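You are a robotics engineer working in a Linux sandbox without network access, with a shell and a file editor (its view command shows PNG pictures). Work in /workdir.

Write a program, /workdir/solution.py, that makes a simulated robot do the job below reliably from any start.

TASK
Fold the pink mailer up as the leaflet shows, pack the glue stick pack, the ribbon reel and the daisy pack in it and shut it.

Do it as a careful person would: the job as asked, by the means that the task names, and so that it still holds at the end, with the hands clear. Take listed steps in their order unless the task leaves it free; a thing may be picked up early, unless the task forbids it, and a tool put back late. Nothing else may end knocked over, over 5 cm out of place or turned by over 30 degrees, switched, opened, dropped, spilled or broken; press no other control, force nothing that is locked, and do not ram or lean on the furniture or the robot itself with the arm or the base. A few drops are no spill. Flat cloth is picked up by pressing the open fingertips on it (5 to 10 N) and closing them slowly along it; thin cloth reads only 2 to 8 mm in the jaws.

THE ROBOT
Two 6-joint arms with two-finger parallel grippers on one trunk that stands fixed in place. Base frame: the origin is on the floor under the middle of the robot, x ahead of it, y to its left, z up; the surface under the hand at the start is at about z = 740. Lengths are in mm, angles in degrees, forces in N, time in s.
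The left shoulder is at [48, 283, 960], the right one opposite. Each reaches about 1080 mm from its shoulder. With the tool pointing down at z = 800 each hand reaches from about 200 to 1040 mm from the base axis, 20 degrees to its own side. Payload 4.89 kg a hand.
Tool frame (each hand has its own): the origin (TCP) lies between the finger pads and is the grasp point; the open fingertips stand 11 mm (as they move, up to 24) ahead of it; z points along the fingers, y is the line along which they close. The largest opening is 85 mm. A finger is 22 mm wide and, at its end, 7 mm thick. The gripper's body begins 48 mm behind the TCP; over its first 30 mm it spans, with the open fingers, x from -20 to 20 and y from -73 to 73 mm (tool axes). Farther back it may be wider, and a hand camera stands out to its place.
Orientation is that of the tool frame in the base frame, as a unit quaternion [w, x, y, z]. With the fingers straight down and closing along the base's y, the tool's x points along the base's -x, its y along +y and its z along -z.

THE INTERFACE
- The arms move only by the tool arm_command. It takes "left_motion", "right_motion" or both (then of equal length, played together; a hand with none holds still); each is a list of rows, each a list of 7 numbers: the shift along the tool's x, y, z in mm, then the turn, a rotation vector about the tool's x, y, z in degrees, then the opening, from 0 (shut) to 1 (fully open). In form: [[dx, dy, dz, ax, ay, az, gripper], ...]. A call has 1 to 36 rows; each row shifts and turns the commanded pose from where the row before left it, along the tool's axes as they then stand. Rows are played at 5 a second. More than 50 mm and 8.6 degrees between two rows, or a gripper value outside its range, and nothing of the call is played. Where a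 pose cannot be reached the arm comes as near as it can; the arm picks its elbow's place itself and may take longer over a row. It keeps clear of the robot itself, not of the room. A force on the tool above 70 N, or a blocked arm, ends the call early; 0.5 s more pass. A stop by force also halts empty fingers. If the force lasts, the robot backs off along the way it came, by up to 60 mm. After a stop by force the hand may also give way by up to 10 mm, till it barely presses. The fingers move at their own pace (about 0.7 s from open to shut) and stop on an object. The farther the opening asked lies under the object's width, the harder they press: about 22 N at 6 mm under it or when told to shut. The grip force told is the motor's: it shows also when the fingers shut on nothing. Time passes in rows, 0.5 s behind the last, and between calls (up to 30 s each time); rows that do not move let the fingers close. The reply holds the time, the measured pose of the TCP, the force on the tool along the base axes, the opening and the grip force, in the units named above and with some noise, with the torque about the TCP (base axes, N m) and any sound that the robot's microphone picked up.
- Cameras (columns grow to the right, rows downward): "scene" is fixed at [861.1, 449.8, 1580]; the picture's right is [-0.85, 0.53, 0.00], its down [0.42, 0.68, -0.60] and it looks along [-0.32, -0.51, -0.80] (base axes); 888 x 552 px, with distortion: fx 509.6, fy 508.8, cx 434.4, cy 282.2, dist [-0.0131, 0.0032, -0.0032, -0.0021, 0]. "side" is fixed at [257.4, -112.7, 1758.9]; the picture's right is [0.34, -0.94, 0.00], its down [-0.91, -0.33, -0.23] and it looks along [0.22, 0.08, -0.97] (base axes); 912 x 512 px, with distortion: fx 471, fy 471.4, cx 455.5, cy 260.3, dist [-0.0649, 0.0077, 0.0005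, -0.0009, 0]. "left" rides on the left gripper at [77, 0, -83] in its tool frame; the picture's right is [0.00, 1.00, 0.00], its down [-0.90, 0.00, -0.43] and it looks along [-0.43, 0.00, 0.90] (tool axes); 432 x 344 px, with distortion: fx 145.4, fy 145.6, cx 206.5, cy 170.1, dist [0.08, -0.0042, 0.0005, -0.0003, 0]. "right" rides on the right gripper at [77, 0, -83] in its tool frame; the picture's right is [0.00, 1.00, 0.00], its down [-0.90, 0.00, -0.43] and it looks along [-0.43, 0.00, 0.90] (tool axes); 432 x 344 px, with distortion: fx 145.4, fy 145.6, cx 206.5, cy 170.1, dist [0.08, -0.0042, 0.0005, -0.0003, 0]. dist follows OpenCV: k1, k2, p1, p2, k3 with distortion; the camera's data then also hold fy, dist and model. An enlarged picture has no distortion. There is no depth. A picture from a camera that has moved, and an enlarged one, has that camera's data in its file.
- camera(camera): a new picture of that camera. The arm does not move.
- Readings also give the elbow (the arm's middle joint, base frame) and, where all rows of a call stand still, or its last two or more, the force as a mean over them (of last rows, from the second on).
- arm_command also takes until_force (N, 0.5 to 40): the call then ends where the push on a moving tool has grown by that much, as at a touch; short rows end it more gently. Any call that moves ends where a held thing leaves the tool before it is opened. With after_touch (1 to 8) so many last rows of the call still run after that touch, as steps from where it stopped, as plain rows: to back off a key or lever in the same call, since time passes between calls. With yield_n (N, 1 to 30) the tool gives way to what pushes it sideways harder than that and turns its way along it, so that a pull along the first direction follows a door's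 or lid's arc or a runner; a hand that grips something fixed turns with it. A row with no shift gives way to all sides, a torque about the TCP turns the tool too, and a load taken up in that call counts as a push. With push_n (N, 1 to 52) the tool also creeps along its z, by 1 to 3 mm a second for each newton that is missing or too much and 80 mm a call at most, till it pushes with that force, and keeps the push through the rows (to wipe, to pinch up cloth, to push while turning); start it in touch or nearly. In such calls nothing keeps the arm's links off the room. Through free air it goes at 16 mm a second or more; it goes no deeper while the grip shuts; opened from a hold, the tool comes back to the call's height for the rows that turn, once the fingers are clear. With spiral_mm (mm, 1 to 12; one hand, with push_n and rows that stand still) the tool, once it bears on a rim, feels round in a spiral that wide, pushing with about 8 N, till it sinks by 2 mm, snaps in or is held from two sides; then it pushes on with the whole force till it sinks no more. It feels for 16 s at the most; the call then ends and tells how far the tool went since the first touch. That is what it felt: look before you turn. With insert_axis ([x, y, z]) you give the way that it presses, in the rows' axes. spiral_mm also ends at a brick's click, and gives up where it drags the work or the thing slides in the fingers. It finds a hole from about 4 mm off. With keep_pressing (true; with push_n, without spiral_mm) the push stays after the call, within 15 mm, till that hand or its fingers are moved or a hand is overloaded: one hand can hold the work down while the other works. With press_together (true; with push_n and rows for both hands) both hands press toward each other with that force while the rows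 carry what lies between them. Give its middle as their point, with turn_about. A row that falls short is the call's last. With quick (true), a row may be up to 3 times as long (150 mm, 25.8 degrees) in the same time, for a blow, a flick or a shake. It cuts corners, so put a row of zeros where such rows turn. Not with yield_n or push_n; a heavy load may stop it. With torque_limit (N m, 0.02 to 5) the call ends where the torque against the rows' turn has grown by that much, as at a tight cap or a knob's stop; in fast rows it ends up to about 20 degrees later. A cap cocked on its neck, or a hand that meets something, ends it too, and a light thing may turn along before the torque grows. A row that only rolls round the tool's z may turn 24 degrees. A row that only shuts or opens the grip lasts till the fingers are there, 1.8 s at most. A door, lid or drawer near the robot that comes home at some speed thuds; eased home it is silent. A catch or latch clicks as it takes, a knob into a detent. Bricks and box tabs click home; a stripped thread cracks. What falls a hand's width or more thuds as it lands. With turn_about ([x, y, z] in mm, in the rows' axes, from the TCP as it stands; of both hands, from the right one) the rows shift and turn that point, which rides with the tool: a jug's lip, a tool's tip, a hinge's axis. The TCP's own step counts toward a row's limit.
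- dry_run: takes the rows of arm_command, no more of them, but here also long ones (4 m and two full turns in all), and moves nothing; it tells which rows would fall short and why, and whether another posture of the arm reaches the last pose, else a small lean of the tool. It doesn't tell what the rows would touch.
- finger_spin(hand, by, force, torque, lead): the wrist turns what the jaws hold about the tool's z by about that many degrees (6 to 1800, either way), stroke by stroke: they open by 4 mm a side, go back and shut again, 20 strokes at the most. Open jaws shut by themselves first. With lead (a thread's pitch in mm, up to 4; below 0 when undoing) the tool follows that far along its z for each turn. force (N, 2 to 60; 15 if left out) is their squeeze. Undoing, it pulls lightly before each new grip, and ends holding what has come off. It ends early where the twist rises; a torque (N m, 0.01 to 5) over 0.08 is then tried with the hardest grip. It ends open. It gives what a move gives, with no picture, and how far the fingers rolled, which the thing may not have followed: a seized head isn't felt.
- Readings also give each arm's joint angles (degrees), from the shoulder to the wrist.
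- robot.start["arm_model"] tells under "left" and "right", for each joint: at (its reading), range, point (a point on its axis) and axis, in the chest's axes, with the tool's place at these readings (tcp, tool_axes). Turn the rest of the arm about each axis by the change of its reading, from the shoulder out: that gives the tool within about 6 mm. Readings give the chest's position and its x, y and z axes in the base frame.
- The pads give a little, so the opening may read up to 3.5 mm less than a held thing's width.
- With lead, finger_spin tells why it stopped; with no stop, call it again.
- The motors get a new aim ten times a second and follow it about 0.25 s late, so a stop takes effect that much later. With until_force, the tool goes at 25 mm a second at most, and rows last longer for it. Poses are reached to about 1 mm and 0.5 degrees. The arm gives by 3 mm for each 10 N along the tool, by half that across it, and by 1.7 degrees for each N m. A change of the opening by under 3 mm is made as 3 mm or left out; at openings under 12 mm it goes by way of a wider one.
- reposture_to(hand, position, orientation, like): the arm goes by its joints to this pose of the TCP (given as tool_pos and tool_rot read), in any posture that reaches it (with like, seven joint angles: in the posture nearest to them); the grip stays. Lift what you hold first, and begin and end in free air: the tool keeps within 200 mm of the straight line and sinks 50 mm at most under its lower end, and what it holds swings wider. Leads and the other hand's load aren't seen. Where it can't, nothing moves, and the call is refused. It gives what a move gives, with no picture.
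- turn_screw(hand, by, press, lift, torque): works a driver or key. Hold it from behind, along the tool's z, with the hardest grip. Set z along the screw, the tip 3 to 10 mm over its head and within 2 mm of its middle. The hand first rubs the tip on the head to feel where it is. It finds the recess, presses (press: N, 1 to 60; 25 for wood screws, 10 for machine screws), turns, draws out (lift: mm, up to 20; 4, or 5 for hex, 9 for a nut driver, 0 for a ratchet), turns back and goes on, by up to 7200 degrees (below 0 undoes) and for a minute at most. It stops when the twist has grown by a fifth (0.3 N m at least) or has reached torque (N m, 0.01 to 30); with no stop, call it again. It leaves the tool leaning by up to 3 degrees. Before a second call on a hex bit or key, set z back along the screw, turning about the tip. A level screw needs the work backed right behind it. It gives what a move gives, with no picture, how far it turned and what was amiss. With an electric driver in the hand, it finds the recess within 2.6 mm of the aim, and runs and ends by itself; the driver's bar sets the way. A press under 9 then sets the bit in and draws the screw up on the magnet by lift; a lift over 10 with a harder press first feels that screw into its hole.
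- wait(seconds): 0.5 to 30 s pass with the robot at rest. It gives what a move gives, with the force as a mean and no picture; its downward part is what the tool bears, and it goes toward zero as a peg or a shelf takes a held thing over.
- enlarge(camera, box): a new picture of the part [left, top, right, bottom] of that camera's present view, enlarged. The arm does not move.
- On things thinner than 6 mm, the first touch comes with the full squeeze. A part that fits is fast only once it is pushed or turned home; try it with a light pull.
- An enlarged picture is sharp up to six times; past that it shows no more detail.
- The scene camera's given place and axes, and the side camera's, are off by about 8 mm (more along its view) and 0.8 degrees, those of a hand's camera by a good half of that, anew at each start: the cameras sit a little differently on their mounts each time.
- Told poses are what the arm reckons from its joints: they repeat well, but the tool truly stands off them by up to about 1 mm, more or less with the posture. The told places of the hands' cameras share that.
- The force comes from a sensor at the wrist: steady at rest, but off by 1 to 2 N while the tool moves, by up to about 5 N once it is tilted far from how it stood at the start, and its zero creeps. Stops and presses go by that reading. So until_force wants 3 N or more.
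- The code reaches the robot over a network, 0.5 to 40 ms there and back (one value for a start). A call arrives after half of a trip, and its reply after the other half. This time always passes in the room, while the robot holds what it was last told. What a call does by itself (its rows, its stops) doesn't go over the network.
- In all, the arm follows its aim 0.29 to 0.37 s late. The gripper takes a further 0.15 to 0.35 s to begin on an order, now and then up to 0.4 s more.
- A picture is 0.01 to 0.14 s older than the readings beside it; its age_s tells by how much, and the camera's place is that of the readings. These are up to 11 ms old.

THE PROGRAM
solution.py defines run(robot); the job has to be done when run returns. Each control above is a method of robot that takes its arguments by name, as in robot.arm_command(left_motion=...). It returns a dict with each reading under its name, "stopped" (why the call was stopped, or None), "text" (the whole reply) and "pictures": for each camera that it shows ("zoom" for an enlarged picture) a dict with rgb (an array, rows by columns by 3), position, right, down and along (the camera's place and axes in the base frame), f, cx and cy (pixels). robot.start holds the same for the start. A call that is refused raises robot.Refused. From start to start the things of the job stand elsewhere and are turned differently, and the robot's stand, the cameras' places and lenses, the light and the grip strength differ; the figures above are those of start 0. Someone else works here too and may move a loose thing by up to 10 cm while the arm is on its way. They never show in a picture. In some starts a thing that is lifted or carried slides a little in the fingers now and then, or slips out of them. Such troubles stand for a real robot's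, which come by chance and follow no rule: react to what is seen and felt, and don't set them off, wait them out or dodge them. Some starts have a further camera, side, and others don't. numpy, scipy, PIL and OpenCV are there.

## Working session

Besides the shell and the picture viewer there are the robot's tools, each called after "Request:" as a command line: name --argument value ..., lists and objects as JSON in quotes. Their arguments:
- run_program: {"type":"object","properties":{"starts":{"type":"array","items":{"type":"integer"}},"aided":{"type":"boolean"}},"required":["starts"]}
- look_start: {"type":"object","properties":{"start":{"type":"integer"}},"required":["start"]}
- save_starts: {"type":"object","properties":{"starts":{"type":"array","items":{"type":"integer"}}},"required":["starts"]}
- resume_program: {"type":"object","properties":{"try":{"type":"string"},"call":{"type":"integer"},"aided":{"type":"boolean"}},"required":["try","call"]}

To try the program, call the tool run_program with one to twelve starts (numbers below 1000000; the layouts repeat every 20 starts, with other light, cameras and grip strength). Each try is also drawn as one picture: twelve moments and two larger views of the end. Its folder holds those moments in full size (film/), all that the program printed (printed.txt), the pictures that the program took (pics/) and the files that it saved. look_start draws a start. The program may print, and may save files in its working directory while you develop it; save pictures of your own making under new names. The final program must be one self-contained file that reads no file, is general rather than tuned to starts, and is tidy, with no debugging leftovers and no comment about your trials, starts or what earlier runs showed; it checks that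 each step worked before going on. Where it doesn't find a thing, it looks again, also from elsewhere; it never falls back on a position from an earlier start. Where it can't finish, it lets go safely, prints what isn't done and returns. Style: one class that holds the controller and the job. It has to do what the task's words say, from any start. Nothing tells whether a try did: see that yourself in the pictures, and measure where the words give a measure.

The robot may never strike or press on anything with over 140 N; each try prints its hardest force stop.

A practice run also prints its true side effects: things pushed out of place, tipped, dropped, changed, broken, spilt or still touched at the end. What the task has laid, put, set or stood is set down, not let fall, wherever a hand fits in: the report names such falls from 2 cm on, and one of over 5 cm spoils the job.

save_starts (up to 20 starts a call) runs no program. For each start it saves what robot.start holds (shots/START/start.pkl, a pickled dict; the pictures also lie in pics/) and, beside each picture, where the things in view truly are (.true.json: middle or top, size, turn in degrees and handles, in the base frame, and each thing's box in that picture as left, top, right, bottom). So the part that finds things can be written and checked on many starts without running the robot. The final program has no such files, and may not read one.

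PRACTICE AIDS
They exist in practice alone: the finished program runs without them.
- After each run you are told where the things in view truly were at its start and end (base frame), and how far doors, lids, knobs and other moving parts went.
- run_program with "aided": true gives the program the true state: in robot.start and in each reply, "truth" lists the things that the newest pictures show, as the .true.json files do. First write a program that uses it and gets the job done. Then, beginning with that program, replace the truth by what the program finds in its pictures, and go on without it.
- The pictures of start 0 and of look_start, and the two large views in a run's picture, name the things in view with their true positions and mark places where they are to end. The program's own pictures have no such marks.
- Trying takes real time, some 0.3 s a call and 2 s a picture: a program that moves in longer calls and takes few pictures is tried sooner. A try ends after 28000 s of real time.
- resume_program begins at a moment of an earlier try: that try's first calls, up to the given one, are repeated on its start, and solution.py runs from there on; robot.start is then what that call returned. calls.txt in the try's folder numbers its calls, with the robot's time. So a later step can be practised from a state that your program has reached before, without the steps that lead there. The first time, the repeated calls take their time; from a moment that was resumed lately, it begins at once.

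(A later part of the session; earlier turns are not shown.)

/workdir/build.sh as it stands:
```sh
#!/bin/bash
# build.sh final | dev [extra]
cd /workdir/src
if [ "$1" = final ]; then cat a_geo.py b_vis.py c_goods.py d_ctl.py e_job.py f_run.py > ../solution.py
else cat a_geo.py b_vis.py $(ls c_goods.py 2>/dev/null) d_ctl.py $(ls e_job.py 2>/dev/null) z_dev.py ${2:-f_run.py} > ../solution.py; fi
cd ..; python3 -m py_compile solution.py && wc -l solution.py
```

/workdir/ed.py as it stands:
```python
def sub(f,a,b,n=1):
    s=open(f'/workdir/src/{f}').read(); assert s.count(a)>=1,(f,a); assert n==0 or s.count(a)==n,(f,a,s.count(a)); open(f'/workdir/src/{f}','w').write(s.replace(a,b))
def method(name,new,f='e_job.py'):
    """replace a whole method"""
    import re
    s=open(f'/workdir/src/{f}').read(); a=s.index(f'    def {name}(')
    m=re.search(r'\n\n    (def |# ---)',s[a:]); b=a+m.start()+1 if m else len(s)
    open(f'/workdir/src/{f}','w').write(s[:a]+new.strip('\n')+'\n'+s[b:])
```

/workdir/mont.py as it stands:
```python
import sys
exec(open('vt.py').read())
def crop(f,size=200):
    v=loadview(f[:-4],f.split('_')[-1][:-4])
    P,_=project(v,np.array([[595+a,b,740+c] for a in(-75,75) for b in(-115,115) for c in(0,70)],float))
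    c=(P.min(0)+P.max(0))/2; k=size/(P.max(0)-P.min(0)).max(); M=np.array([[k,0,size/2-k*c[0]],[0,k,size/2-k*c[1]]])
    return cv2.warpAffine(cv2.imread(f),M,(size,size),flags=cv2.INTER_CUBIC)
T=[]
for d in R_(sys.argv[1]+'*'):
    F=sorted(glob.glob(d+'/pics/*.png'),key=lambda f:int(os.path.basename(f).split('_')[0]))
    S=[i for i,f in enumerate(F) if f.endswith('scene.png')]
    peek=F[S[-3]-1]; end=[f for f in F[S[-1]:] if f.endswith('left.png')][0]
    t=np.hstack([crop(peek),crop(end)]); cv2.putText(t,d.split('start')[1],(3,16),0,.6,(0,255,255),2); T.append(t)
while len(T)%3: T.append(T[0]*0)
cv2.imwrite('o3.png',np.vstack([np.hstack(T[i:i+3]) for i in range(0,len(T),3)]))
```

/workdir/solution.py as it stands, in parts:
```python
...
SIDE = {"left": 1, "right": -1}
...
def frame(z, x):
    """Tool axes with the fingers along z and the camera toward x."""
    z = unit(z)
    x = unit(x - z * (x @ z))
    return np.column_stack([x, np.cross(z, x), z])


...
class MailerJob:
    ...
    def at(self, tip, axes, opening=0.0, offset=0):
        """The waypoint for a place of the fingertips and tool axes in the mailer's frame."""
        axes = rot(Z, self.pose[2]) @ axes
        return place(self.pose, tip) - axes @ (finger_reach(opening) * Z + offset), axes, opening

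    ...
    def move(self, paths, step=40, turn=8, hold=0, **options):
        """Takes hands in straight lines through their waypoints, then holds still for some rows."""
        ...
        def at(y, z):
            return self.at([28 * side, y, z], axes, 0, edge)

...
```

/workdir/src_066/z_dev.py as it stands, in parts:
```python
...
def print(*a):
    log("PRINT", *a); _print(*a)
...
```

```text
truly, at the start (base frame, mm): pink mailer middle [476.0, -42.0, 741.0], turned -75.0 degrees; glue stick pack middle [611.0, 252.0, 748.0], turned -122.0 degrees; pink mailer inside top [480.0, -41.0, 743.0], turned -75.0 degrees; ribbon reel middle [659.0, -212.0, 749.0], turned 132.0 degrees; daisy pack middle [559.0, -357.0, 749.0], turned 24.0 degrees; pink mailer left lid wing middle [616.0, 110.0, 741.0], turned to 0.0 degrees (shut 90.0, open 0.0); pink mailer left back ear middle [528.0, 96.0, 741.0], turned to 0.0 degrees (shut 90.0, open 0.0); pink mailer right inner wall middle [528.0, -235.0, 741.0], turned to 0.0 degrees (shut 90.0, open 0.0); pink mailer tuck flap middle [724.0, 25.0, 741.0], turned to -0.0 degrees (shut 90.0, open 0.0); pink mailer lid middle [644.0, 3.0, 741.0], turned to -0.0 degrees (shut 90.0, open 0.0); pink mailer right wall top middle [519.0, -202.0, 741.0], turned to 0.0 degrees (shut 90.0, open 0.0); pink mailer left inner wall middle [424.0, 150.0, 741.0], turned to 0.0 degrees (shut 90.0, open 0.0); pink mailer left wall top middle [433.0, 117.0, 741.0], turned to 0.0 degrees (shut 90.0, open 0.0); pink mailer left outer wall middle [442.0, 83.0, 741.0], turned to -0.0 degrees (shut 90.0, open 0.0); pink mailer back wall middle [561.0, -19.0, 741.0], turned to -0.0 degrees (shut 90.0, open 0.0); pink mailer right outer wall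 middle [510.0, -168.0, 741.0], turned to -0.0 degrees (shut 90.0, open 0.0)
truly, at the end (base frame, mm): pink mailer right wall top middle [597.0, -98.0, 805.0], turned to 87.4 degrees (shut 90.0, open 0.0); pink mailer left wall top middle [598.0, 92.0, 805.0], turned to 87.0 degrees (shut 90.0, open 0.0); pink mailer right outer wall middle [597.0, -102.0, 773.0], turned to 89.6 degrees (shut 90.0, open 0.0); pink mailer left outer wall middle [598.0, 95.0, 773.0], turned to 89.6 degrees (shut 90.0, open 0.0); pink mailer right inner wall middle [597.0, -95.0, 774.0], turned to 91.9 degrees (shut 90.0, open 0.0); pink mailer right lid wing middle [598.0, -91.0, 779.0], turned to 89.0 degrees (shut 90.0, open 0.0); pink mailer left inner wall middle [598.0, 88.0, 774.0], turned to 92.4 degrees (shut 90.0, open 0.0)
truly, parts that move: pink mailer left lid wing turns from 90 (shut) to 0 (open) degrees: 0 at the start, 0 to 95.6 on the way, 89 at the end; pink mailer left back ear turns from 90 (shut) to 0 (open) degrees: 0 at the start, -55 to 158.8 on the way, 89.5 at the end; pink mailer right inner wall turns from 90 (shut) to 0 (open) degrees: 0 at the start, 0 to 110.9 on the way, 91.9 at the end; pink mailer tuck flap turns from 90 (shut) to 0 (open) degrees: -0 at the start, -2 to 125.2 on the way, 88.4 at the end; pink mailer lid turns from 90 (shut) to 0 (open) degrees: -0 at the start, -50.2 to 91.2 on the way, 91.2 at the end; pink mailer right wall top turns from 90 (shut) to 0 (open) degrees: 0 at the start, 0 to 99.5 on the way, 87.4 at the end; pink mailer left inner wall turns from 90 (shut) to 0 (open) degrees: 0 at the start, 0 to 111.8 on the way, 92.4 at the end; pink mailer left wall top turns from 90 (shut) to 0 (open) degrees: 0 at the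 start, 0 to 99 on the way, 87 at the end
The mailer is folded, packed and shut.

start 442: the program ran to its end; ended at 549 s after 301 calls; force stops 0; side effects: none; picture: runs/067_start442/film.png
truly, at the start (base frame, mm): pink mailer middle [546.0, 34.0, 741.0], turned -175.0 degrees; glue stick pack middle [509.0, 313.0, 748.0], turned 180.0 degrees; pink mailer inside top [546.0, 30.0, 743.0], turned -175.0 degrees; ribbon reel middle [421.0, -427.0, 749.0], turned 80.0 degrees; daisy pack middle [619.0, -376.0, 749.0], turned 85.0 degrees; pink mailer left front ear middle [657.0, 131.0, 741.0], turned to -0.0 degrees (shut 90.0, open 0.0); pink mailer tuck flap middle [570.0, -222.0, 741.0], turned to -0.0 degrees (shut 90.0, open 0.0); pink mailer left wall top middle [710.0, 49.0, 741.0], turned to 0.0 degrees (shut 90.0, open 0.0); pink mailer left inner wall middle [744.0, 52.0, 741.0], turned to 0.0 degrees (shut 90.0, open 0.0); pink mailer left outer wall middle [675.0, 46.0, 741.0], turned to -0.0 degrees (shut 90.0, open 0.0); pink mailer front wall middle [538.0, 121.0, 741.0], turned to 0.0 degrees (shut 90.0, open 0.0); pink mailer lid middle [562.0, -140.0, 741.0], turned to -0.0 degrees (shut 90.0, open 0.0); pink mailer right lid wing middle [452.0, -150.0, 741.0], turned to 0.0 degrees (shut 90.0, open 0.0); pink mailer left lid wing middle [672.0, -130.0, 741.0], turned to 0.0 degrees (shut 90.0, open 0.0); pink mailer left back ear middle [673.0, -41.0, 741.0], turned to 0.0 degrees (shut 90.0, open 0.0); leaflet middle [899.0, -50.0, 873.0], turned -90.0 degrees
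truly, at the end (base frame, mm): pink mailer right wall top middle [605.0, -96.0, 805.0], turned to 87.1 degrees (shut 90.0, open 0.0); pink mailer left wall top middle [603.0, 95.0, 805.0], turned to 88.1 degrees (shut 90.0, open 0.0); pink mailer right outer wall middle [605.0, -99.0, 773.0], turned to 89.6 degrees (shut 90.0, open 0.0); pink mailer left outer wall middle [603.0, 98.0, 773.0], turned to 89.6 degrees (shut 90.0, open 0.0); pink mailer right inner wall middle [605.0, -92.0, 774.0], turned to 92.2 degrees (shut 90.0, open 0.0); pink mailer right lid wing middle [606.0, -88.0, 779.0], turned to 89.0 degrees (shut 90.0, open 0.0); pink mailer left inner wall middle [603.0, 91.0, 774.0], turned to 91.2 degrees (shut 90.0, open 0.0); pink mailer left lid wing middle [605.0, 87.0, 779.0], turned to 89.0 degrees (shut 90.0, open 0.0)
truly, parts that move: pink mailer left front ear turns from 90 (shut) to 0 (open) degrees: -0 at the start, -0 to 163.5 on the way, 89.5 at the end; pink mailer tuck flap turns from 90 (shut) to 0 (open) degrees: -0 at the start, -2.3 to 122.8 on the way, 88.1 at the end; pink mailer left wall top turns from 90 (shut) to 0 (open) degrees: 0 at the start, 0 to 99.6 on the way, 88.1 at the end; pink mailer left inner wall turns from 90 (shut) to 0 (open) degrees: 0 at the start, 0 to 107.9 on the way, 91.2 at the end; pink mailer left outer wall turns from 90 (shut) to 0 (open) degrees: -0 at the start, -0 to 90.4 on the way, 89.6 at the end; pink mailer front wall turns from 90 (shut) to 0 (open) degrees: 0 at the start, 0 to 89.8 on the way, 89.3 at the end; pink mailer lid turns from 90 (shut) to 0 (open) degrees: -0 at the start, -49.5 to 91.5 on the way, 91.5 at the end; pink mailer right lid wing turns from 90 (shut) to 0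 (open) degrees: 0 at the start, 0 to 95.2 on the way, 89 at the end
The mailer is folded, packed and shut.

start 445: the program ran to its end; ended at 548 s after 286 calls; force stops 0; side effects: none; picture: runs/067_start445/film.png
truly, at the start (base frame, mm): pink mailer middle [525.0, -74.0, 741.0], turned -25.0 degrees; glue stick pack middle [471.0, 274.0, 748.0], turned 81.0 degrees; pink mailer inside top [527.0, -70.0, 743.0], turned -25.0 degrees; ribbon reel middle [449.0, -244.0, 749.0], turned -103.0 degrees; daisy pack middle [652.0, -322.0, 749.0], turned -125.0 degrees; pink mailer left lid wing middle [498.0, 131.0, 741.0], turned to 0.0 degrees (shut 90.0, open 0.0); pink mailer lid middle [598.0, 85.0, 741.0], turned to -0.0 degrees (shut 90.0, open 0.0); pink mailer tuck flap middle [633.0, 160.0, 741.0], turned to -0.0 degrees (shut 90.0, open 0.0); pink mailer left back ear middle [452.0, 55.0, 741.0], turned to 0.0 degrees (shut 90.0, open 0.0); pink mailer back wall middle [562.0, 6.0, 741.0], turned to -0.0 degrees (shut 90.0, open 0.0); pink mailer right front ear middle [598.0, -202.0, 741.0], turned to -0.0 degrees (shut 90.0, open 0.0); pink mailer right lid wing middle [698.0, 39.0, 741.0], turned to 0.0 degrees (shut 90.0, open 0.0); pink mailer left outer wall middle [407.0, -19.0, 741.0], turned to -0.0 degrees (shut 90.0, open 0.0); pink mailer right inner wall middle [706.0, -157.0, 741.0], turned to 0.0 degrees (shut 90.0, open 0.0); pink mailer right wall top middle [675.0, -143.0, 741.0], turned to 0.0 degrees (shut 90.0, open 0.0); pink mailer right back ear middle [670.0, -45.0, 741.0], turned to 0.0 degrees (shut 90.0, open 0.0)
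truly, at the end (base frame, mm): pink mailer right wall top middle [596.0, -99.0, 805.0], turned to 88.3 degrees (shut 90.0, open 0.0); pink mailer left wall top middle [596.0, 92.0, 805.0], turned to 85.9 degrees (shut 90.0, open 0.0); pink mailer right outer wall middle [596.0, -102.0, 773.0], turned to 89.6 degrees (shut 90.0, open 0.0); pink mailer right inner wall middle [596.0, -95.0, 774.0], turned to 91.1 degrees (shut 90.0, open 0.0); pink mailer right lid wing middle [597.0, -91.0, 779.0], turned to 89.0 degrees (shut 90.0, open 0.0); pink mailer left outer wall middle [596.0, 95.0, 773.0], turned to 89.6 degrees (shut 90.0, open 0.0); pink mailer left inner wall middle [596.0, 88.0, 774.0], turned to 93.4 degrees (shut 90.0, open 0.0); pink mailer front wall middle [539.0, -4.0, 773.0], turned to 89.3 degrees (shut 90.0, open 0.0); pink mailer lid middle [596.0, -4.0, 802.0], turned to 91.3 degrees (shut 90.0, open 0.0); pink mailer tuck flap middle [542.0, -4.0, 772.0], turned to 88.3 degrees (shut 90.0, open 0.0)
truly, parts that move: pink mailer left lid wing turns from 90 (shut) to 0 (open) degrees: 0 at the start, -0.3 to 94.1 on the way, 89 at the end; pink mailer lid turns from 90 (shut) to 0 (open) degrees: -0 at the start, -50.1 to 91.3 on the way, 91.3 at the end; pink mailer tuck flap turns from 90 (shut) to 0 (open) degrees: -0 at the start, -2.4 to 125.9 on the way, 88.3 at the end; pink mailer left back ear turns from 90 (shut) to 0 (open) degrees: 0 at the start, -58.6 to 159 on the way, 89.5 at the end; pink mailer back wall turns from 90 (shut) to 0 (open) degrees: -0 at the start, -0.2 to 156.1 on the way, 91.1 at the end; pink mailer right front ear turns from 90 (shut) to 0 (open) degrees: -0 at the start, -0 to 160.1 on the way, 89.5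 at the end; pink mailer right lid wing turns from 90 (shut) to 0 (open) degrees: 0 at the start, -4.4 to 97.1 on the way, 89 at the end; pink mailer left outer wall turns from 90 (shut) to 0 (open) degrees: -0 at the start, -0 to 90.4 on the way, 89.6 at the end
The mailer is folded, packed and shut.
```

```bash
cd /workdir; timeout 200 python3 mont.py 067; cmp solution.py solution_066.py && echo same
```

```text
same
```

View /workdir/o3.png

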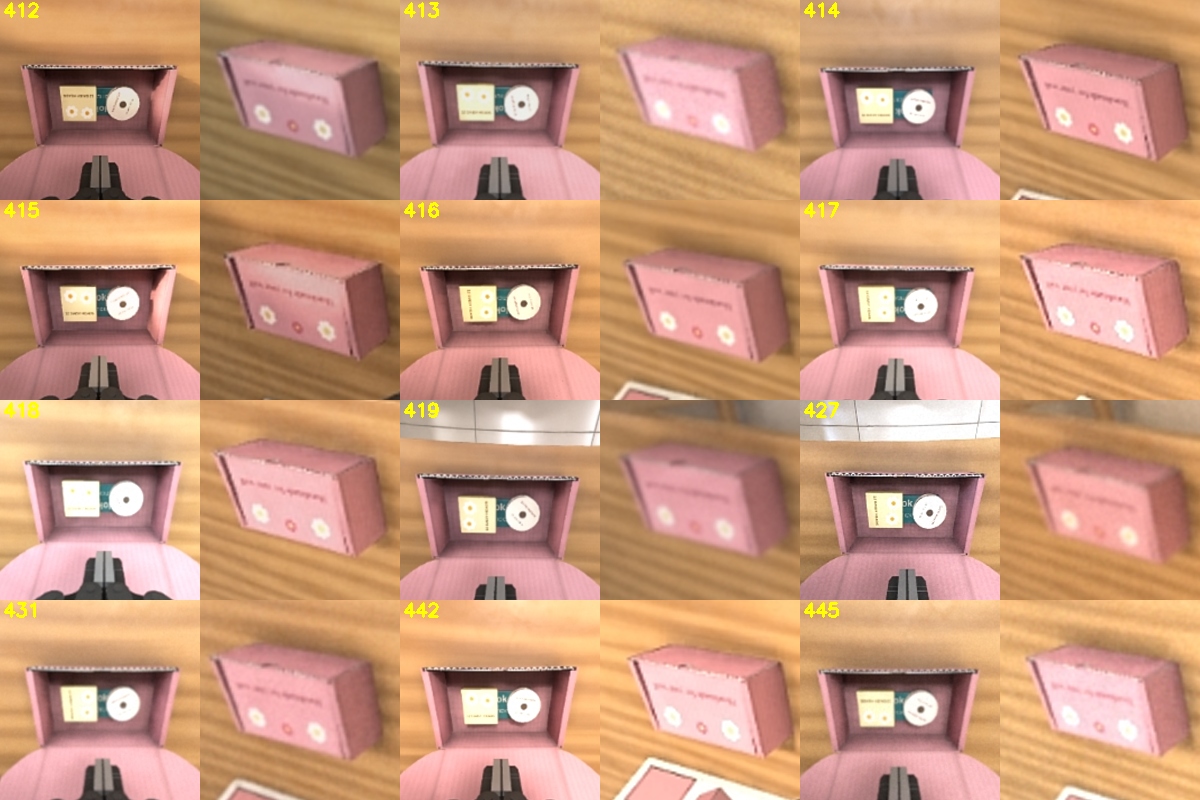

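```bash
cd /workdir; python3 - <<'E'
import re,glob
for f in sorted(glob.glob('runs/06[35]*/log.txt')):
    seq={'LWT':[], 'RWT':[]}; on=False
    for l in open(f):
        m=re.match(r'\[\d+\] (\w+):',l) or re.match(r'  LOC (\w+):',l)
        if not m: continue
        for k in seq:
            v=re.search(k+r'=(-?\d+)',l)
            if v: seq[k].append((m.group(1)[:7],int(v.group(1))))
    print(f[5:17],*[k[0]+': '+' '.join(f"{a}{b}" for a,b in v[-4:])+' |' for k,v in seq.items()])
E
grep -E "press_tops|flatten" runs/065_start252/log.txt | cut -c1-170;  grep -E "press_tops|flatten" runs/065_start266/log.txt | cut -c1-170
```

```text
063_start240 L: fold_si99 pinch_r73 seat_wa81 press_t88 | R: pinch_r87 pinch_r72 seat_wa80 press_t88 |
063_start241 L: pinch_r76 pinch_r70 seat_wa83 press_t88 | R: pinch_r80 pinch_r82 pinch_r84 press_t89 |
063_start242 L: pinch_r74 pinch_r71 seat_wa81 press_t88 | R: pinch_r89 pinch_r71 seat_wa82 press_t88 |
063_start243 L: pinch_r98 pinch_r72 seat_wa81 press_t88 | R: pinch_r98 pinch_r73 seat_wa81 press_t88 |
063_start244 L: pinch_r98 pinch_r71 seat_wa81 press_t87 | R: pinch_r98 pinch_r72 seat_wa82 press_t88 |
063_start245 L: fold_si98 pinch_r72 seat_wa82 press_t88 | R: pinch_r98 pinch_r72 seat_wa82 press_t88 |
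063_start246 L: pinch_r98 pinch_r71 seat_wa81 press_t88 | R: pinch_r99 pinch_r71 seat_wa82 press_t87 |
063_start247 L: pinch_r93 pinch_r71 seat_wa81 press_t84 | R: pinch_r72 pinch_r80 pinch_r82 press_t87 |
063_start248 L: fold_si99 pinch_r76 seat_wa81 press_t87 | R: pinch_r98 pinch_r71 seat_wa81 press_t87 |
063_start249 L: pinch_r98 pinch_r71 seat_wa82 press_t87 | R: pinch_r94 pinch_r71 seat_wa82 press_t87 |
063_start250 L: pinch_r98 pinch_r71 seat_wa83 press_t89 | R: pinch_r74 seat_wa78 seat_wa80 press_t89 |
063_start271 L: pinch_r93 pinch_r70 seat_wa79 press_t89 | R: pinch_r94 pinch_r73 seat_wa79 press_t88 |
065_start252 L: pinch_r98 pinch_r71 seat_wa80 press_t85 | R: pinch_r98 pinch_r72 seat_wa81 press_t88 |
065_start253 L: pinch_r99 pinch_r71 seat_wa82 press_t87 | R: pinch_r98 pinch_r70 seat_wa81 press_t91 |
065_start254 L: pinch_r98 pinch_r71 seat_wa81 press_t88 | R: pinch_r99 pinch_r70 seat_wa81 press_t86 |
065_start255 L: pinch_r70 seat_wa74 seat_wa78 press_t89 | R: pinch_r71 seat_wa74 seat_wa78 press_t88 |
065_start256 L: pinch_r72 seat_wa74 seat_wa78 press_t89 | R: pinch_r99 pinch_r70 seat_wa77 press_t88 |
065_start257 L: press_t88 flatten86 press_t88 hold_wa86 | R: seat_wa78 seat_wa80 press_t85 hold_wa87 |
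065_start258 L: pinch_r70 seat_wa78 seat_wa80 press_t89 | R: pinch_r71 seat_wa81 press_t92 crease_90 |
065_start259 L: pinch_r70 seat_wa73 seat_wa78 press_t88 | R: pinch_r70 seat_wa74 seat_wa78 press_t88 |
065_start260 L: pinch_r72 seat_wa75 seat_wa79 press_t88 | R: pinch_r70 seat_wa73 seat_wa78 press_t87 |
065_start264 L: pinch_r70 seat_wa72 seat_wa78 press_t87 | R: pinch_r74 seat_wa78 seat_wa80 press_t87 |
065_start266 L: pinch_r98 pinch_r71 seat_wa81 press_t85 | R: pinch_r98 pinch_r71 seat_wa81 press_t87 |
065_start269 L: pinch_r98 pinch_r71 seat_wa81 press_t89 | R: pinch_r99 pinch_r70 seat_wa82 press_t86 |
[156] flatten_tops:1245 |l -95,-6,14 w25.2 |r 95,-5,15 w25.2 box -0,-0,1,0d LIW=98
[157] flatten_tops:1246 |l -95,-5,80 w25.2 |r 96,-5,81 w25.2 box -0,-0,1,0d
[158] flatten_tops:1247 |l -95,-5,90 |r 96,-5,91 box -0,-0,1,0d
  LOC flatten_tops:1248 moved 2.4 pose [598.2   2.5 -89.5] agree 534 0.97 {}  box 1,-0,1,-1d 0s
[163] press_tops:1216 |l -95,-5,85 |r 96,-5,85 box 1,-0,1,-1d
[164] press_tops:1217 |l -94,-5,66 F1,-3,19 e9 |r 94,-5,66 F-0,-3,19 e9 box 1,-0,1,-1d LIW=94 LWT=85 RIW=92 RWT=88
[165] press_tops:1218 |l -95,-5,110 |r 95,-5,110 box 1,-0,1,-1d
[156] flatten_tops:1245 |l -96,-5,12 w25.2 |r 95,-5,15 w25.2 box -1,-0,1,1d LIW=98 RIW=98
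[157] flatten_tops:1246 |l -96,-5,79 w25.2 |r 95,-5,81 w25.2 box -1,-0,1,1d
[158] flatten_tops:1247 |l -96,-5,88 |r 95,-5,90 box -1,-0,1,1d
  LOC flatten_tops:1248 moved 3.1 pose [612.8   1.5 -89.9] agree 465 0.99 {}  box 2,-2,1,1d 0s
[163] press_tops:1216 |l -95,-4,85 |r 96,-5,85 box 2,-2,1,1d
[164] press_tops:1217 |l -94,-5,66 F0,-3,18 e9 |r 95,-5,65 F-0,-2,17 e8 box 2,-2,1,1d LIW=95 LWT=85 RIW=93 RWT=87
[165] press_tops:1218 |l -95,-5,110 |r 96,-5,110 box 2,-2,1,1d
```

```bash
cd /workdir; python3 mkres.py 065_start252 162 '
for x in (100, 98, 96, 94, 92, 90, 88):
    wp = lambda h, z: j.at([-SIDE[h]*x, -5, z], frame(-Z,-Y))
    j.move({h: wp(h,85) for h in SIDE}, hold=2)
    j.move({h: [wp(h,z) for z in (70,66,63,60,57)] for h in SIDE}, 10, hold=3)
    j.move({h: wp(h,85) for h in SIDE}, hold=4)
    log("X", x, [j.th[f"pink mailer {h} wall top"]["now"] for h in SIDE])
'; tail -9 solution.py | cut -c1-160
```

```text
1589 solution.py
        if j.width(h) < 11: j.aim[h] = (*j.aim[h][:2], 0.0)
    
    for x in (100, 98, 96, 94, 92, 90, 88):
        wp = lambda h, z: j.at([-SIDE[h]*x, -5, z], frame(-Z,-Y))
        j.move({h: wp(h,85) for h in SIDE}, hold=2)
        j.move({h: [wp(h,z) for z in (70,66,63,60,57)] for h in SIDE}, 10, hold=3)
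        j.move({h: wp(h,85) for h in SIDE}, hold=4)
        log("X", x, [j.th[f"pink mailer {h} wall top"]["now"] for h in SIDE])
    
```

Request:
resume_program --try "065_start252" --call 162 --aided true

```text
start 252: the program ran to its end; ended at 382 s after 21 calls; force stops 0; side effects: none; picture: runs/068_start252/film.png
truly, at the start (base frame, mm): pink mailer middle [567.0, 130.0, 741.0], turned -68.0 degrees; glue stick pack middle [518.0, 485.0, 748.0], turned 77.0 degrees; pink mailer inside top [571.0, 131.0, 743.0], turned -68.0 degrees; ribbon reel middle [567.0, -223.0, 749.0], turned 177.0 degrees; daisy pack middle [537.0, -337.0, 749.0], turned -92.0 degrees; pink mailer left outer wall middle [518.0, 250.0, 741.0], turned to -0.0 degrees (shut 90.0, open 0.0); pink mailer left wall top middle [505.0, 283.0, 741.0], turned to 0.0 degrees (shut 90.0, open 0.0); pink mailer left back ear middle [603.0, 273.0, 741.0], turned to 0.0 degrees (shut 90.0, open 0.0); pink mailer left inner wall middle [493.0, 315.0, 741.0], turned to 0.0 degrees (shut 90.0, open 0.0); pink mailer left front ear middle [442.0, 209.0, 741.0], turned to -0.0 degrees (shut 90.0, open 0.0); pink mailer left lid wing middle [688.0, 297.0, 741.0], turned to 0.0 degrees (shut 90.0, open 0.0); pink mailer back wall middle [649.0, 163.0, 741.0], turned to -0.0 degrees (shut 90.0, open 0.0); pink mailer front wall middle [485.0, 97.0, 741.0], turned to 0.0 degrees (shut 90.0, open 0.0); pink mailer lid middle [729.0, 195.0, 741.0], turned to -0.0 degrees (shut 90.0, open 0.0); pink mailer right inner wall middle [641.0, -55.0, 741.0], turned to 0.0 degrees (shut 90.0, open 0.0); pink mailer right back ear middle [692.0, 51.0, 741.0], turned to 0.0 degrees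 (shut 90.0, open 0.0)
truly, at the end (base frame, mm): pink mailer middle [598.0, 1.0, 741.0], turned -90.0 degrees; glue stick pack middle [518.0, 485.0, 748.0], turned 77.0 degrees; pink mailer inside top [602.0, 1.0, 743.0], turned -90.0 degrees; ribbon reel middle [694.0, -335.0, 749.0], turned 177.0 degrees; daisy pack middle [483.0, -334.0, 749.0], turned -93.0 degrees; pink mailer left wall top middle [598.0, 96.0, 804.0], turned to 93.0 degrees (shut 90.0, open 0.0); pink mailer right wall top middle [598.0, -95.0, 804.0], turned to 93.0 degrees (shut 90.0, open 0.0); pink mailer left lid wing middle [655.0, 111.0, 860.0], turned to 0.0 degrees (shut 90.0, open 0.0); pink mailer right lid wing middle [658.0, -110.0, 860.0], turned to -5.8 degrees (shut 90.0, open 0.0); pink mailer left inner wall middle [598.0, 92.0, 773.0], turned to 86.3 degrees (shut 90.0, open 0.0); pink mailer right inner wall middle [598.0, -91.0, 773.0], turned to 86.4 degrees (shut 90.0, open 0.0); pink mailer left outer wall middle [598.0, 99.0, 773.0], turned to 89.6 degrees (shut 90.0, open 0.0); pink mailer right outer wall middle [598.0, -98.0, 773.0], turned to 89.6 degrees (shut 90.0, open 0.0); pink mailer left front ear middle [566.0, 96.0, 772.0], turned to 89.5 degrees (shut 90.0, open 0.0); pink mailer right front ear middle [566.0, -95.0, 772.0], turned to 89.5 degrees (shut 90.0, open 0.0); pink mailer right back ear middle [630.0, -95.0, 772.0], turned to 89.5 degrees (shut 90.0, open 0.0)
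truly, parts that move: pink mailer left outer wall turns from 90 (shut) to 0 (open) degrees: -0 at the start, -0 to 90.4 on the way, 89.6 at the end; pink mailer left wall top turns from 90 (shut) to 0 (open) degrees: 0 at the start, 0 to 98.5 on the way, 93 at the end; pink mailer left back ear turns from 90 (shut) to 0 (open) degrees: 0 at the start, -54 to 154.7 on the way, 89.8 at the end; pink mailer left inner wall turns from 90 (shut) to 0 (open) degrees: 0 at the start, 0 to 109.7 on the way, 86.3 at the end; pink mailer left front ear turns from 90 (shut) to 0 (open) degrees: -0 at the start, -0 to 164.3 on the way, 89.5 at the end; pink mailer left lid wing turns from 90 (shut) to 0 (open) degrees: 0 at the start, 0 to 0 on the way, 0 at the end; pink mailer back wall turns from 90 (shut) to 0 (open) degrees: -0 at the start, -0.2 to 154.7 on the way, 88.2 at the end; pink mailer front wall turns from 90 (shut) to 0 (open) degrees: 0 at the start, 0 to 89.9 on the way, 89.3 at the end
```

```bash
cd /workdir; cp solution_066.py solution.py; grep -E "^X|e[0-9]" runs/068_start252/log.txt | cut -c1-130
```

```text
[2]  |l -99,-5,64 F-0,-3,16 e7 |r 99,-5,65 F1,-3,20 e9 box 1,-0,1,-1d
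X 100 [80.8, 81.7]
[5]  |l -97,-5,65 F0,-3,19 e9 |r 97,-4,66 F0,-2,19 e9 box 1,-0,1,-1d RIW=94 RWT=85
X 98 [80.9, 85.0]
[8]  |l -95,-5,66 F1,-5,19 e9 |r 95,-5,66 F1,-3,19 e9 box 1,-0,1,-1d RIW=92 RWT=88
X 96 [82.2, 88.1]
[11]  |l -93,-4,66 F1,-2,19 e9 |r 93,-5,65 F1,-3,20 e8 box 1,-0,1,-1d LIW=93 LWT=87 RIW=89 RWT=92
X 94 [86.8, 90.5]
[14]  |l -91,-4,65 F1,-2,19 e8 |r 91,-5,65 F-0,-2,17 e8 box 1,-0,1,-1d RIW=86 RWT=94
X 92 [87.9, 92.9]
[17]  |l -89,-5,65 F0,-4,18 e8 |r 89,-5,64 F0,-2,15 e7 box 1,-0,1,-1d LIW=87 LWT=93
X 90 [92.3, 93.0]
[20]  |l -87,-5,64 F1,-4,17 e8 |r 88,-4,62 F-2,0,10 e5 box 1,-0,1,-1d
X 88 [93.0, 93.0]
```

```bash
cd /workdir; python3 - <<'E'
exec(open('/workdir/ed.py').read())
method('press_tops','''
    def press_tops(self, hands):
        """Presses side walls down with the shut fingers, from above their inner layers."""
        def over(*heights):
            return {hand: [self.at([-SIDE[hand] * 92, -5, z], frame(-Z, -Y)) for z in heights] for hand in hands}

        self.move(over(85), hold=3)
        self.move(over(70, 66, 63, 60, 57), 10, hold=3)
        self.move(over(110), hold=1)
''')
E
./build.sh final; diff solution_066.py solution.py
```

```text
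1492 solution.py
1232,1235c1232,1238
<         """Presses side walls down from above with the shut fingers."""
<         self.move({hand: self.at_wall(hand, 85) for hand in hands}, hold=3)
<         self.move({hand: [self.at_wall(hand, z) for z in (70, 66, 63, 60, 57)] for hand in hands}, 10, hold=3)
<         self.move({hand: self.at_wall(hand, 110) for hand in hands}, hold=1)
---
>         """Presses side walls down with the shut fingers, from above their inner layers."""
>         def over(*heights):
>             return {hand: [self.at([-SIDE[hand] * 92, -5, z], frame(-Z, -Y)) for z in heights] for hand in hands}
> 
>         self.move(over(85), hold=3)
>         self.move(over(70, 66, 63, 60, 57), 10, hold=3)
>         self.move(over(110), hold=1)
```

Request:
run_program --starts '[500,501,503,505,507,509,511,513,515,516,518,519]'

```text
start 500: the program ran to its end; ended at 567 s after 309 calls; force stops 0; side effects: none; picture: runs/069_start500/film.png
truly, at the start (base frame, mm): pink mailer middle [522.0, 48.0, 741.0], turned -111.0 degrees; glue stick pack middle [682.0, 316.0, 748.0], turned -34.0 degrees; pink mailer inside top [526.0, 47.0, 743.0], turned -111.0 degrees; ribbon reel middle [593.0, -388.0, 749.0], turned 111.0 degrees; daisy pack middle [443.0, -309.0, 749.0], turned 139.0 degrees; pink mailer left inner wall middle [594.0, 234.0, 741.0], turned to 0.0 degrees (shut 90.0, open 0.0); pink mailer left wall top middle [582.0, 202.0, 741.0], turned to 0.0 degrees (shut 90.0, open 0.0); pink mailer left outer wall middle [569.0, 169.0, 741.0], turned to -0.0 degrees (shut 90.0, open 0.0); pink mailer left front ear middle [485.0, 191.0, 741.0], turned to -0.0 degrees (shut 90.0, open 0.0); pink mailer left back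 ear middle [646.0, 128.0, 741.0], turned to 0.0 degrees (shut 90.0, open 0.0); pink mailer front wall middle [440.0, 80.0, 741.0], turned to 0.0 degrees (shut 90.0, open 0.0); pink mailer left lid wing middle [725.0, 87.0, 741.0], turned to 0.0 degrees (shut 90.0, open 0.0); pink mailer back wall middle [604.0, 16.0, 741.0], turned to -0.0 degrees (shut 90.0, open 0.0); pink mailer right lid wing middle [645.0, -118.0, 741.0], turned to 0.0 degrees (shut 90.0, open 0.0); pink mailer lid middle [685.0, -15.0, 741.0], turned to -0.0 degrees (shut 90.0, open 0.0); pink mailer right back ear middle [559.0, -95.0, 741.0], turned to 0.0 degrees (shut 90.0, open 0.0)
truly, at the end (base frame, mm): pink mailer right wall top middle [590.0, -98.0, 805.0], turned to 90.4 degrees (shut 90.0, open 0.0); pink mailer left wall top middle [591.0, 92.0, 805.0], turned to 89.9 degrees (shut 90.0, open 0.0); pink mailer right outer wall middle [590.0, -102.0, 773.0], turned to 89.6 degrees (shut 90.0, open 0.0); pink mailer left outer wall middle [591.0, 95.0, 773.0], turned to 89.6 degrees (shut 90.0, open 0.0); pink mailer right inner wall middle [590.0, -94.0, 773.0], turned to 89.0 degrees (shut 90.0, open 0.0); pink mailer left inner wall middle [591.0, 88.0, 774.0], turned to 89.5 degrees (shut 90.0, open 0.0); pink mailer left lid wing middle [592.0, 84.0, 779.0], turned to 89.0 degrees (shut 90.0, open 0.0); pink mailer front wall middle [534.0, -3.0, 773.0], turned to 89.2 degrees (shut 90.0, open 0.0); pink mailer lid middle [591.0, -3.0, 802.0], turned to 91.2 degrees (shut 90.0, open 0.0)
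truly, parts that move: pink mailer left inner wall turns from 90 (shut) to 0 (open) degrees: 0 at the start, 0 to 110.8 on the way, 89.5 at the end; pink mailer left wall top turns from 90 (shut) to 0 (open) degrees: 0 at the start, 0 to 99.6 on the way, 89.9 at the end; pink mailer left outer wall turns from 90 (shut) to 0 (open) degrees: -0 at the start, -0 to 90.4 on the way, 89.6 at the end; pink mailer left front ear turns from 90 (shut) to 0 (open) degrees: -0 at the start, -0 to 161.3 on the way, 89.5 at the end; pink mailer left back ear turns from 90 (shut) to 0 (open) degrees: 0 at the start, -56.3 to 159.1 on the way, 89.5 at the end; pink mailer front wall turns from 90 (shut) to 0 (open) degrees: 0 at the start, 0 to 90.1 on the way, 89.2 at the end; pink mailer left lid wing turns from 90 (shut) to 0 (open) degrees: 0 at the start, -5.2 to 94.4 on the way, 89 at the end; pink mailer back wall turns from 90 (shut) to 0 (open) degrees: -0 at the start, -0.2 to 155.4 on the way, 91.2 at the end
The mailer is folded, packed and shut.

start 501: the program ran to its end; ended at 655 s after 367 calls; force stops 0; side effects: none; picture: runs/069_start501/film.png
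truly, at the start (base frame, mm): pink mailer middle [524.0, 143.0, 741.0], turned -74.0 degrees; glue stick pack middle [508.0, 498.0, 748.0], turned -107.0 degrees; pink mailer inside top [527.0, 145.0, 743.0], turned -74.0 degrees; ribbon reel middle [530.0, -367.0, 749.0], turned 21.0 degrees; daisy pack middle [440.0, -73.0, 749.0], turned -39.0 degrees; pink mailer left back ear middle [574.0, 283.0, 741.0], turned to 0.0 degrees (shut 90.0, open 0.0); pink mailer left lid wing middle [661.0, 298.0, 741.0], turned to 0.0 degrees (shut 90.0, open 0.0); pink mailer left outer wall middle [488.0, 268.0, 741.0], turned to -0.0 degrees (shut 90.0, open 0.0); pink mailer left wall top middle [478.0, 302.0, 741.0], turned to 0.0 degrees (shut 90.0, open 0.0); pink mailer left inner wall middle [468.0, 335.0, 741.0], turned to 0.0 degrees (shut 90.0, open 0.0); pink mailer back wall middle [608.0, 168.0, 741.0], turned to -0.0 degrees (shut 90.0, open 0.0); pink mailer lid middle [691.0, 192.0, 741.0], turned to -0.0 degrees (shut 90.0, open 0.0); pink mailer left front ear middle [407.0, 235.0, 741.0], turned to -0.0 degrees (shut 90.0, open 0.0); pink mailer tuck flap middle [771.0, 215.0, 741.0], turned to -0.0 degrees (shut 90.0, open 0.0); pink mailer right inner wall middle [579.0, -48.0, 741.0], turned to 0.0 degrees (shut 90.0, open 0.0); pink mailer front wall middle [439.0, 119.0, 741.0], turned to 0.0 degrees (shut 90.0, open 0.0)
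truly, at the end (base frame, mm): pink mailer left wall top middle [601.0, 98.0, 805.0], turned to 87.2 degrees (shut 90.0, open 0.0); pink mailer right wall top middle [596.0, -93.0, 804.0], turned to 91.6 degrees (shut 90.0, open 0.0); pink mailer left outer wall middle [601.0, 101.0, 773.0], turned to 89.6 degrees (shut 90.0, open 0.0); pink mailer right outer wall middle [596.0, -96.0, 773.0], turned to 89.6 degrees (shut 90.0, open 0.0); pink mailer left inner wall middle [601.0, 94.0, 774.0], turned to 92.2 degrees (shut 90.0, open 0.0); pink mailer left lid wing middle [602.0, 90.0, 779.0], turned to 89.0 degrees (shut 90.0, open 0.0); pink mailer right inner wall middle [597.0, -89.0, 773.0], turned to 87.8 degrees (shut 90.0, open 0.0); pink mailer right lid wing middle [598.0, -85.0, 779.0], turned to 89.0 degrees (shut 90.0, open 0.0); pink mailer front wall middle [542.0, 4.0, 773.0], turned to 89.3 degrees (shut 90.0, open 0.0); pink mailer tuck flap middle [545.0, 4.0, 772.0], turned to 88.3 degrees (shut 90.0, open 0.0)
truly, parts that move: pink mailer left back ear turns from 90 (shut) to 0 (open) degrees: 0 at the start, -53.9 to 161.2 on the way, 89.5 at the end; pink mailer left lid wing turns from 90 (shut) to 0 (open) degrees: 0 at the start, 0 to 96.8 on the way, 89 at the end; pink mailer left outer wall turns from 90 (shut) to 0 (open) degrees: -0 at the start, -1.5 to 90.4 on the way, 89.6 at the end; pink mailer left wall top turns from 90 (shut) to 0 (open) degrees: 0 at the start, 0 to 98.6 on the way, 87.2 at the end; pink mailer left inner wall turns from 90 (shut) to 0 (open) degrees: 0 at the start, 0 to 110 on the way, 92.2 at the end; pink mailer back wall turns from 90 (shut) to 0 (open) degrees: -0 at the start, -0.2 to 154.7 on the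 way, 91.1 at the end; pink mailer lid turns from 90 (shut) to 0 (open) degrees: -0 at the start, -50.4 to 91.3 on the way, 91.3 at the end; pink mailer left front ear turns from 90 (shut) to 0 (open) degrees: -0 at the start, -0 to 162.1 on the way, 89.5 at the end
Trouble: the daisy pack slipped from the fingers
Trouble: the daisy pack slipped from the fingers
The mailer is folded, packed and shut.

start 503: the program ran to its end; ended at 726 s after 408 calls; force stops 0; side effects: none; picture: runs/069_start503/film.png
truly, at the start (base frame, mm): pink mailer middle [549.0, -126.0, 741.0], turned -79.0 degrees; glue stick pack middle [639.0, 212.0, 748.0], turned -39.0 degrees; pink mailer inside top [553.0, -125.0, 743.0], turned -79.0 degrees; ribbon reel middle [763.0, -290.0, 749.0], turned 58.0 degrees; daisy pack middle [600.0, -428.0, 749.0], turned -52.0 degrees; pink mailer right inner wall middle [589.0, -321.0, 741.0], turned to 0.0 degrees (shut 90.0, open 0.0); pink mailer right wall top middle [582.0, -288.0, 741.0], turned to 0.0 degrees (shut 90.0, open 0.0); pink mailer right outer wall middle [575.0, -254.0, 741.0], turned to -0.0 degrees (shut 90.0, open 0.0); pink mailer left inner wall middle [509.0, 69.0, 741.0], turned to 0.0 degrees (shut 90.0, open 0.0); pink mailer left wall top middle [516.0, 35.0, 741.0], turned to 0.0 degrees (shut 90.0, open 0.0); pink mailer left outer wall middle [523.0, 1.0, 741.0], turned to -0.0 degrees (shut 90.0, open 0.0); pink mailer left back ear middle [610.0, 9.0, 741.0], turned to 0.0 degrees (shut 90.0, open 0.0); pink mailer right back ear middle [658.0, -227.0, 741.0], turned to 0.0 degrees (shut 90.0, open 0.0); pink mailer right front ear middle [488.0, -261.0, 741.0], turned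 to -0.0 degrees (shut 90.0, open 0.0); pink mailer left front ear middle [440.0, -26.0, 741.0], turned to -0.0 degrees (shut 90.0, open 0.0); pink mailer left lid wing middle [698.0, 17.0, 741.0], turned to 0.0 degrees (shut 90.0, open 0.0)
truly, at the end (base frame, mm): pink mailer right wall top middle [595.0, -99.0, 804.0], turned to 90.9 degrees (shut 90.0, open 0.0); pink mailer left wall top middle [594.0, 91.0, 804.0], turned to 92.6 degrees (shut 90.0, open 0.0); pink mailer right outer wall middle [595.0, -103.0, 773.0], turned to 89.6 degrees (shut 90.0, open 0.0); pink mailer right inner wall middle [595.0, -96.0, 773.0], turned to 88.5 degrees (shut 90.0, open 0.0); pink mailer right lid wing middle [596.0, -92.0, 779.0], turned to 89.0 degrees (shut 90.0, open 0.0); pink mailer left outer wall middle [594.0, 94.0, 773.0], turned to 89.6 degrees (shut 90.0, open 0.0); pink mailer left inner wall middle [594.0, 87.0, 773.0], turned to 86.8 degrees (shut 90.0, open 0.0); pink mailer front wall middle [538.0, -5.0, 773.0], turned to 89.2 degrees (shut 90.0, open 0.0); pink mailer tuck flap middle [541.0, -5.0, 772.0], turned to 88.4 degrees (shut 90.0, open 0.0); pink mailer lid middle [595.0, -4.0, 802.0], turned to 91.2 degrees (shut 90.0, open 0.0)
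truly, parts that move: pink mailer right inner wall turns from 90 (shut) to 0 (open) degrees: 0 at the start, 0 to 106 on the way, 88.5 at the end; pink mailer right wall top turns from 90 (shut) to 0 (open) degrees: 0 at the start, 0 to 99.7 on the way, 90.9 at the end; pink mailer right outer wall turns from 90 (shut) to 0 (open) degrees: -0 at the start, -0 to 90.4 on the way, 89.6 at the end; pink mailer left inner wall turns from 90 (shut) to 0 (open) degrees: 0 at the start, 0 to 110.5 on the way, 86.8 at the end; pink mailer left wall top turns from 90 (shut) to 0 (open) degrees: 0 at the start, 0 to 99.3 on the way, 92.6 at the end; pink mailer left outer wall turns from 90 (shut) to 0 (open) degrees: -0 at the start, -0 to 90.4 on the way, 89.6 at the end; pink mailer left back ear turns from 90 (shut) to 0 (open) degrees: 0 at the start, -58.3 to 161.8 on the way, 89.5 at the end; pink mailer right back ear turns from 90 (shut) to 0 (open) degrees: 0 at the start, -58.3 to 159.8 on the way, 89.5 at the end
Trouble: the front wall is not between the fingers
Trouble: the glue stick pack slipped from the fingers
The mailer is folded, packed and shut.

start 505: the program ran to its end; ended at 573 s after 297 calls; force stops 0; side effects: none; picture: runs/069_start505/film.png
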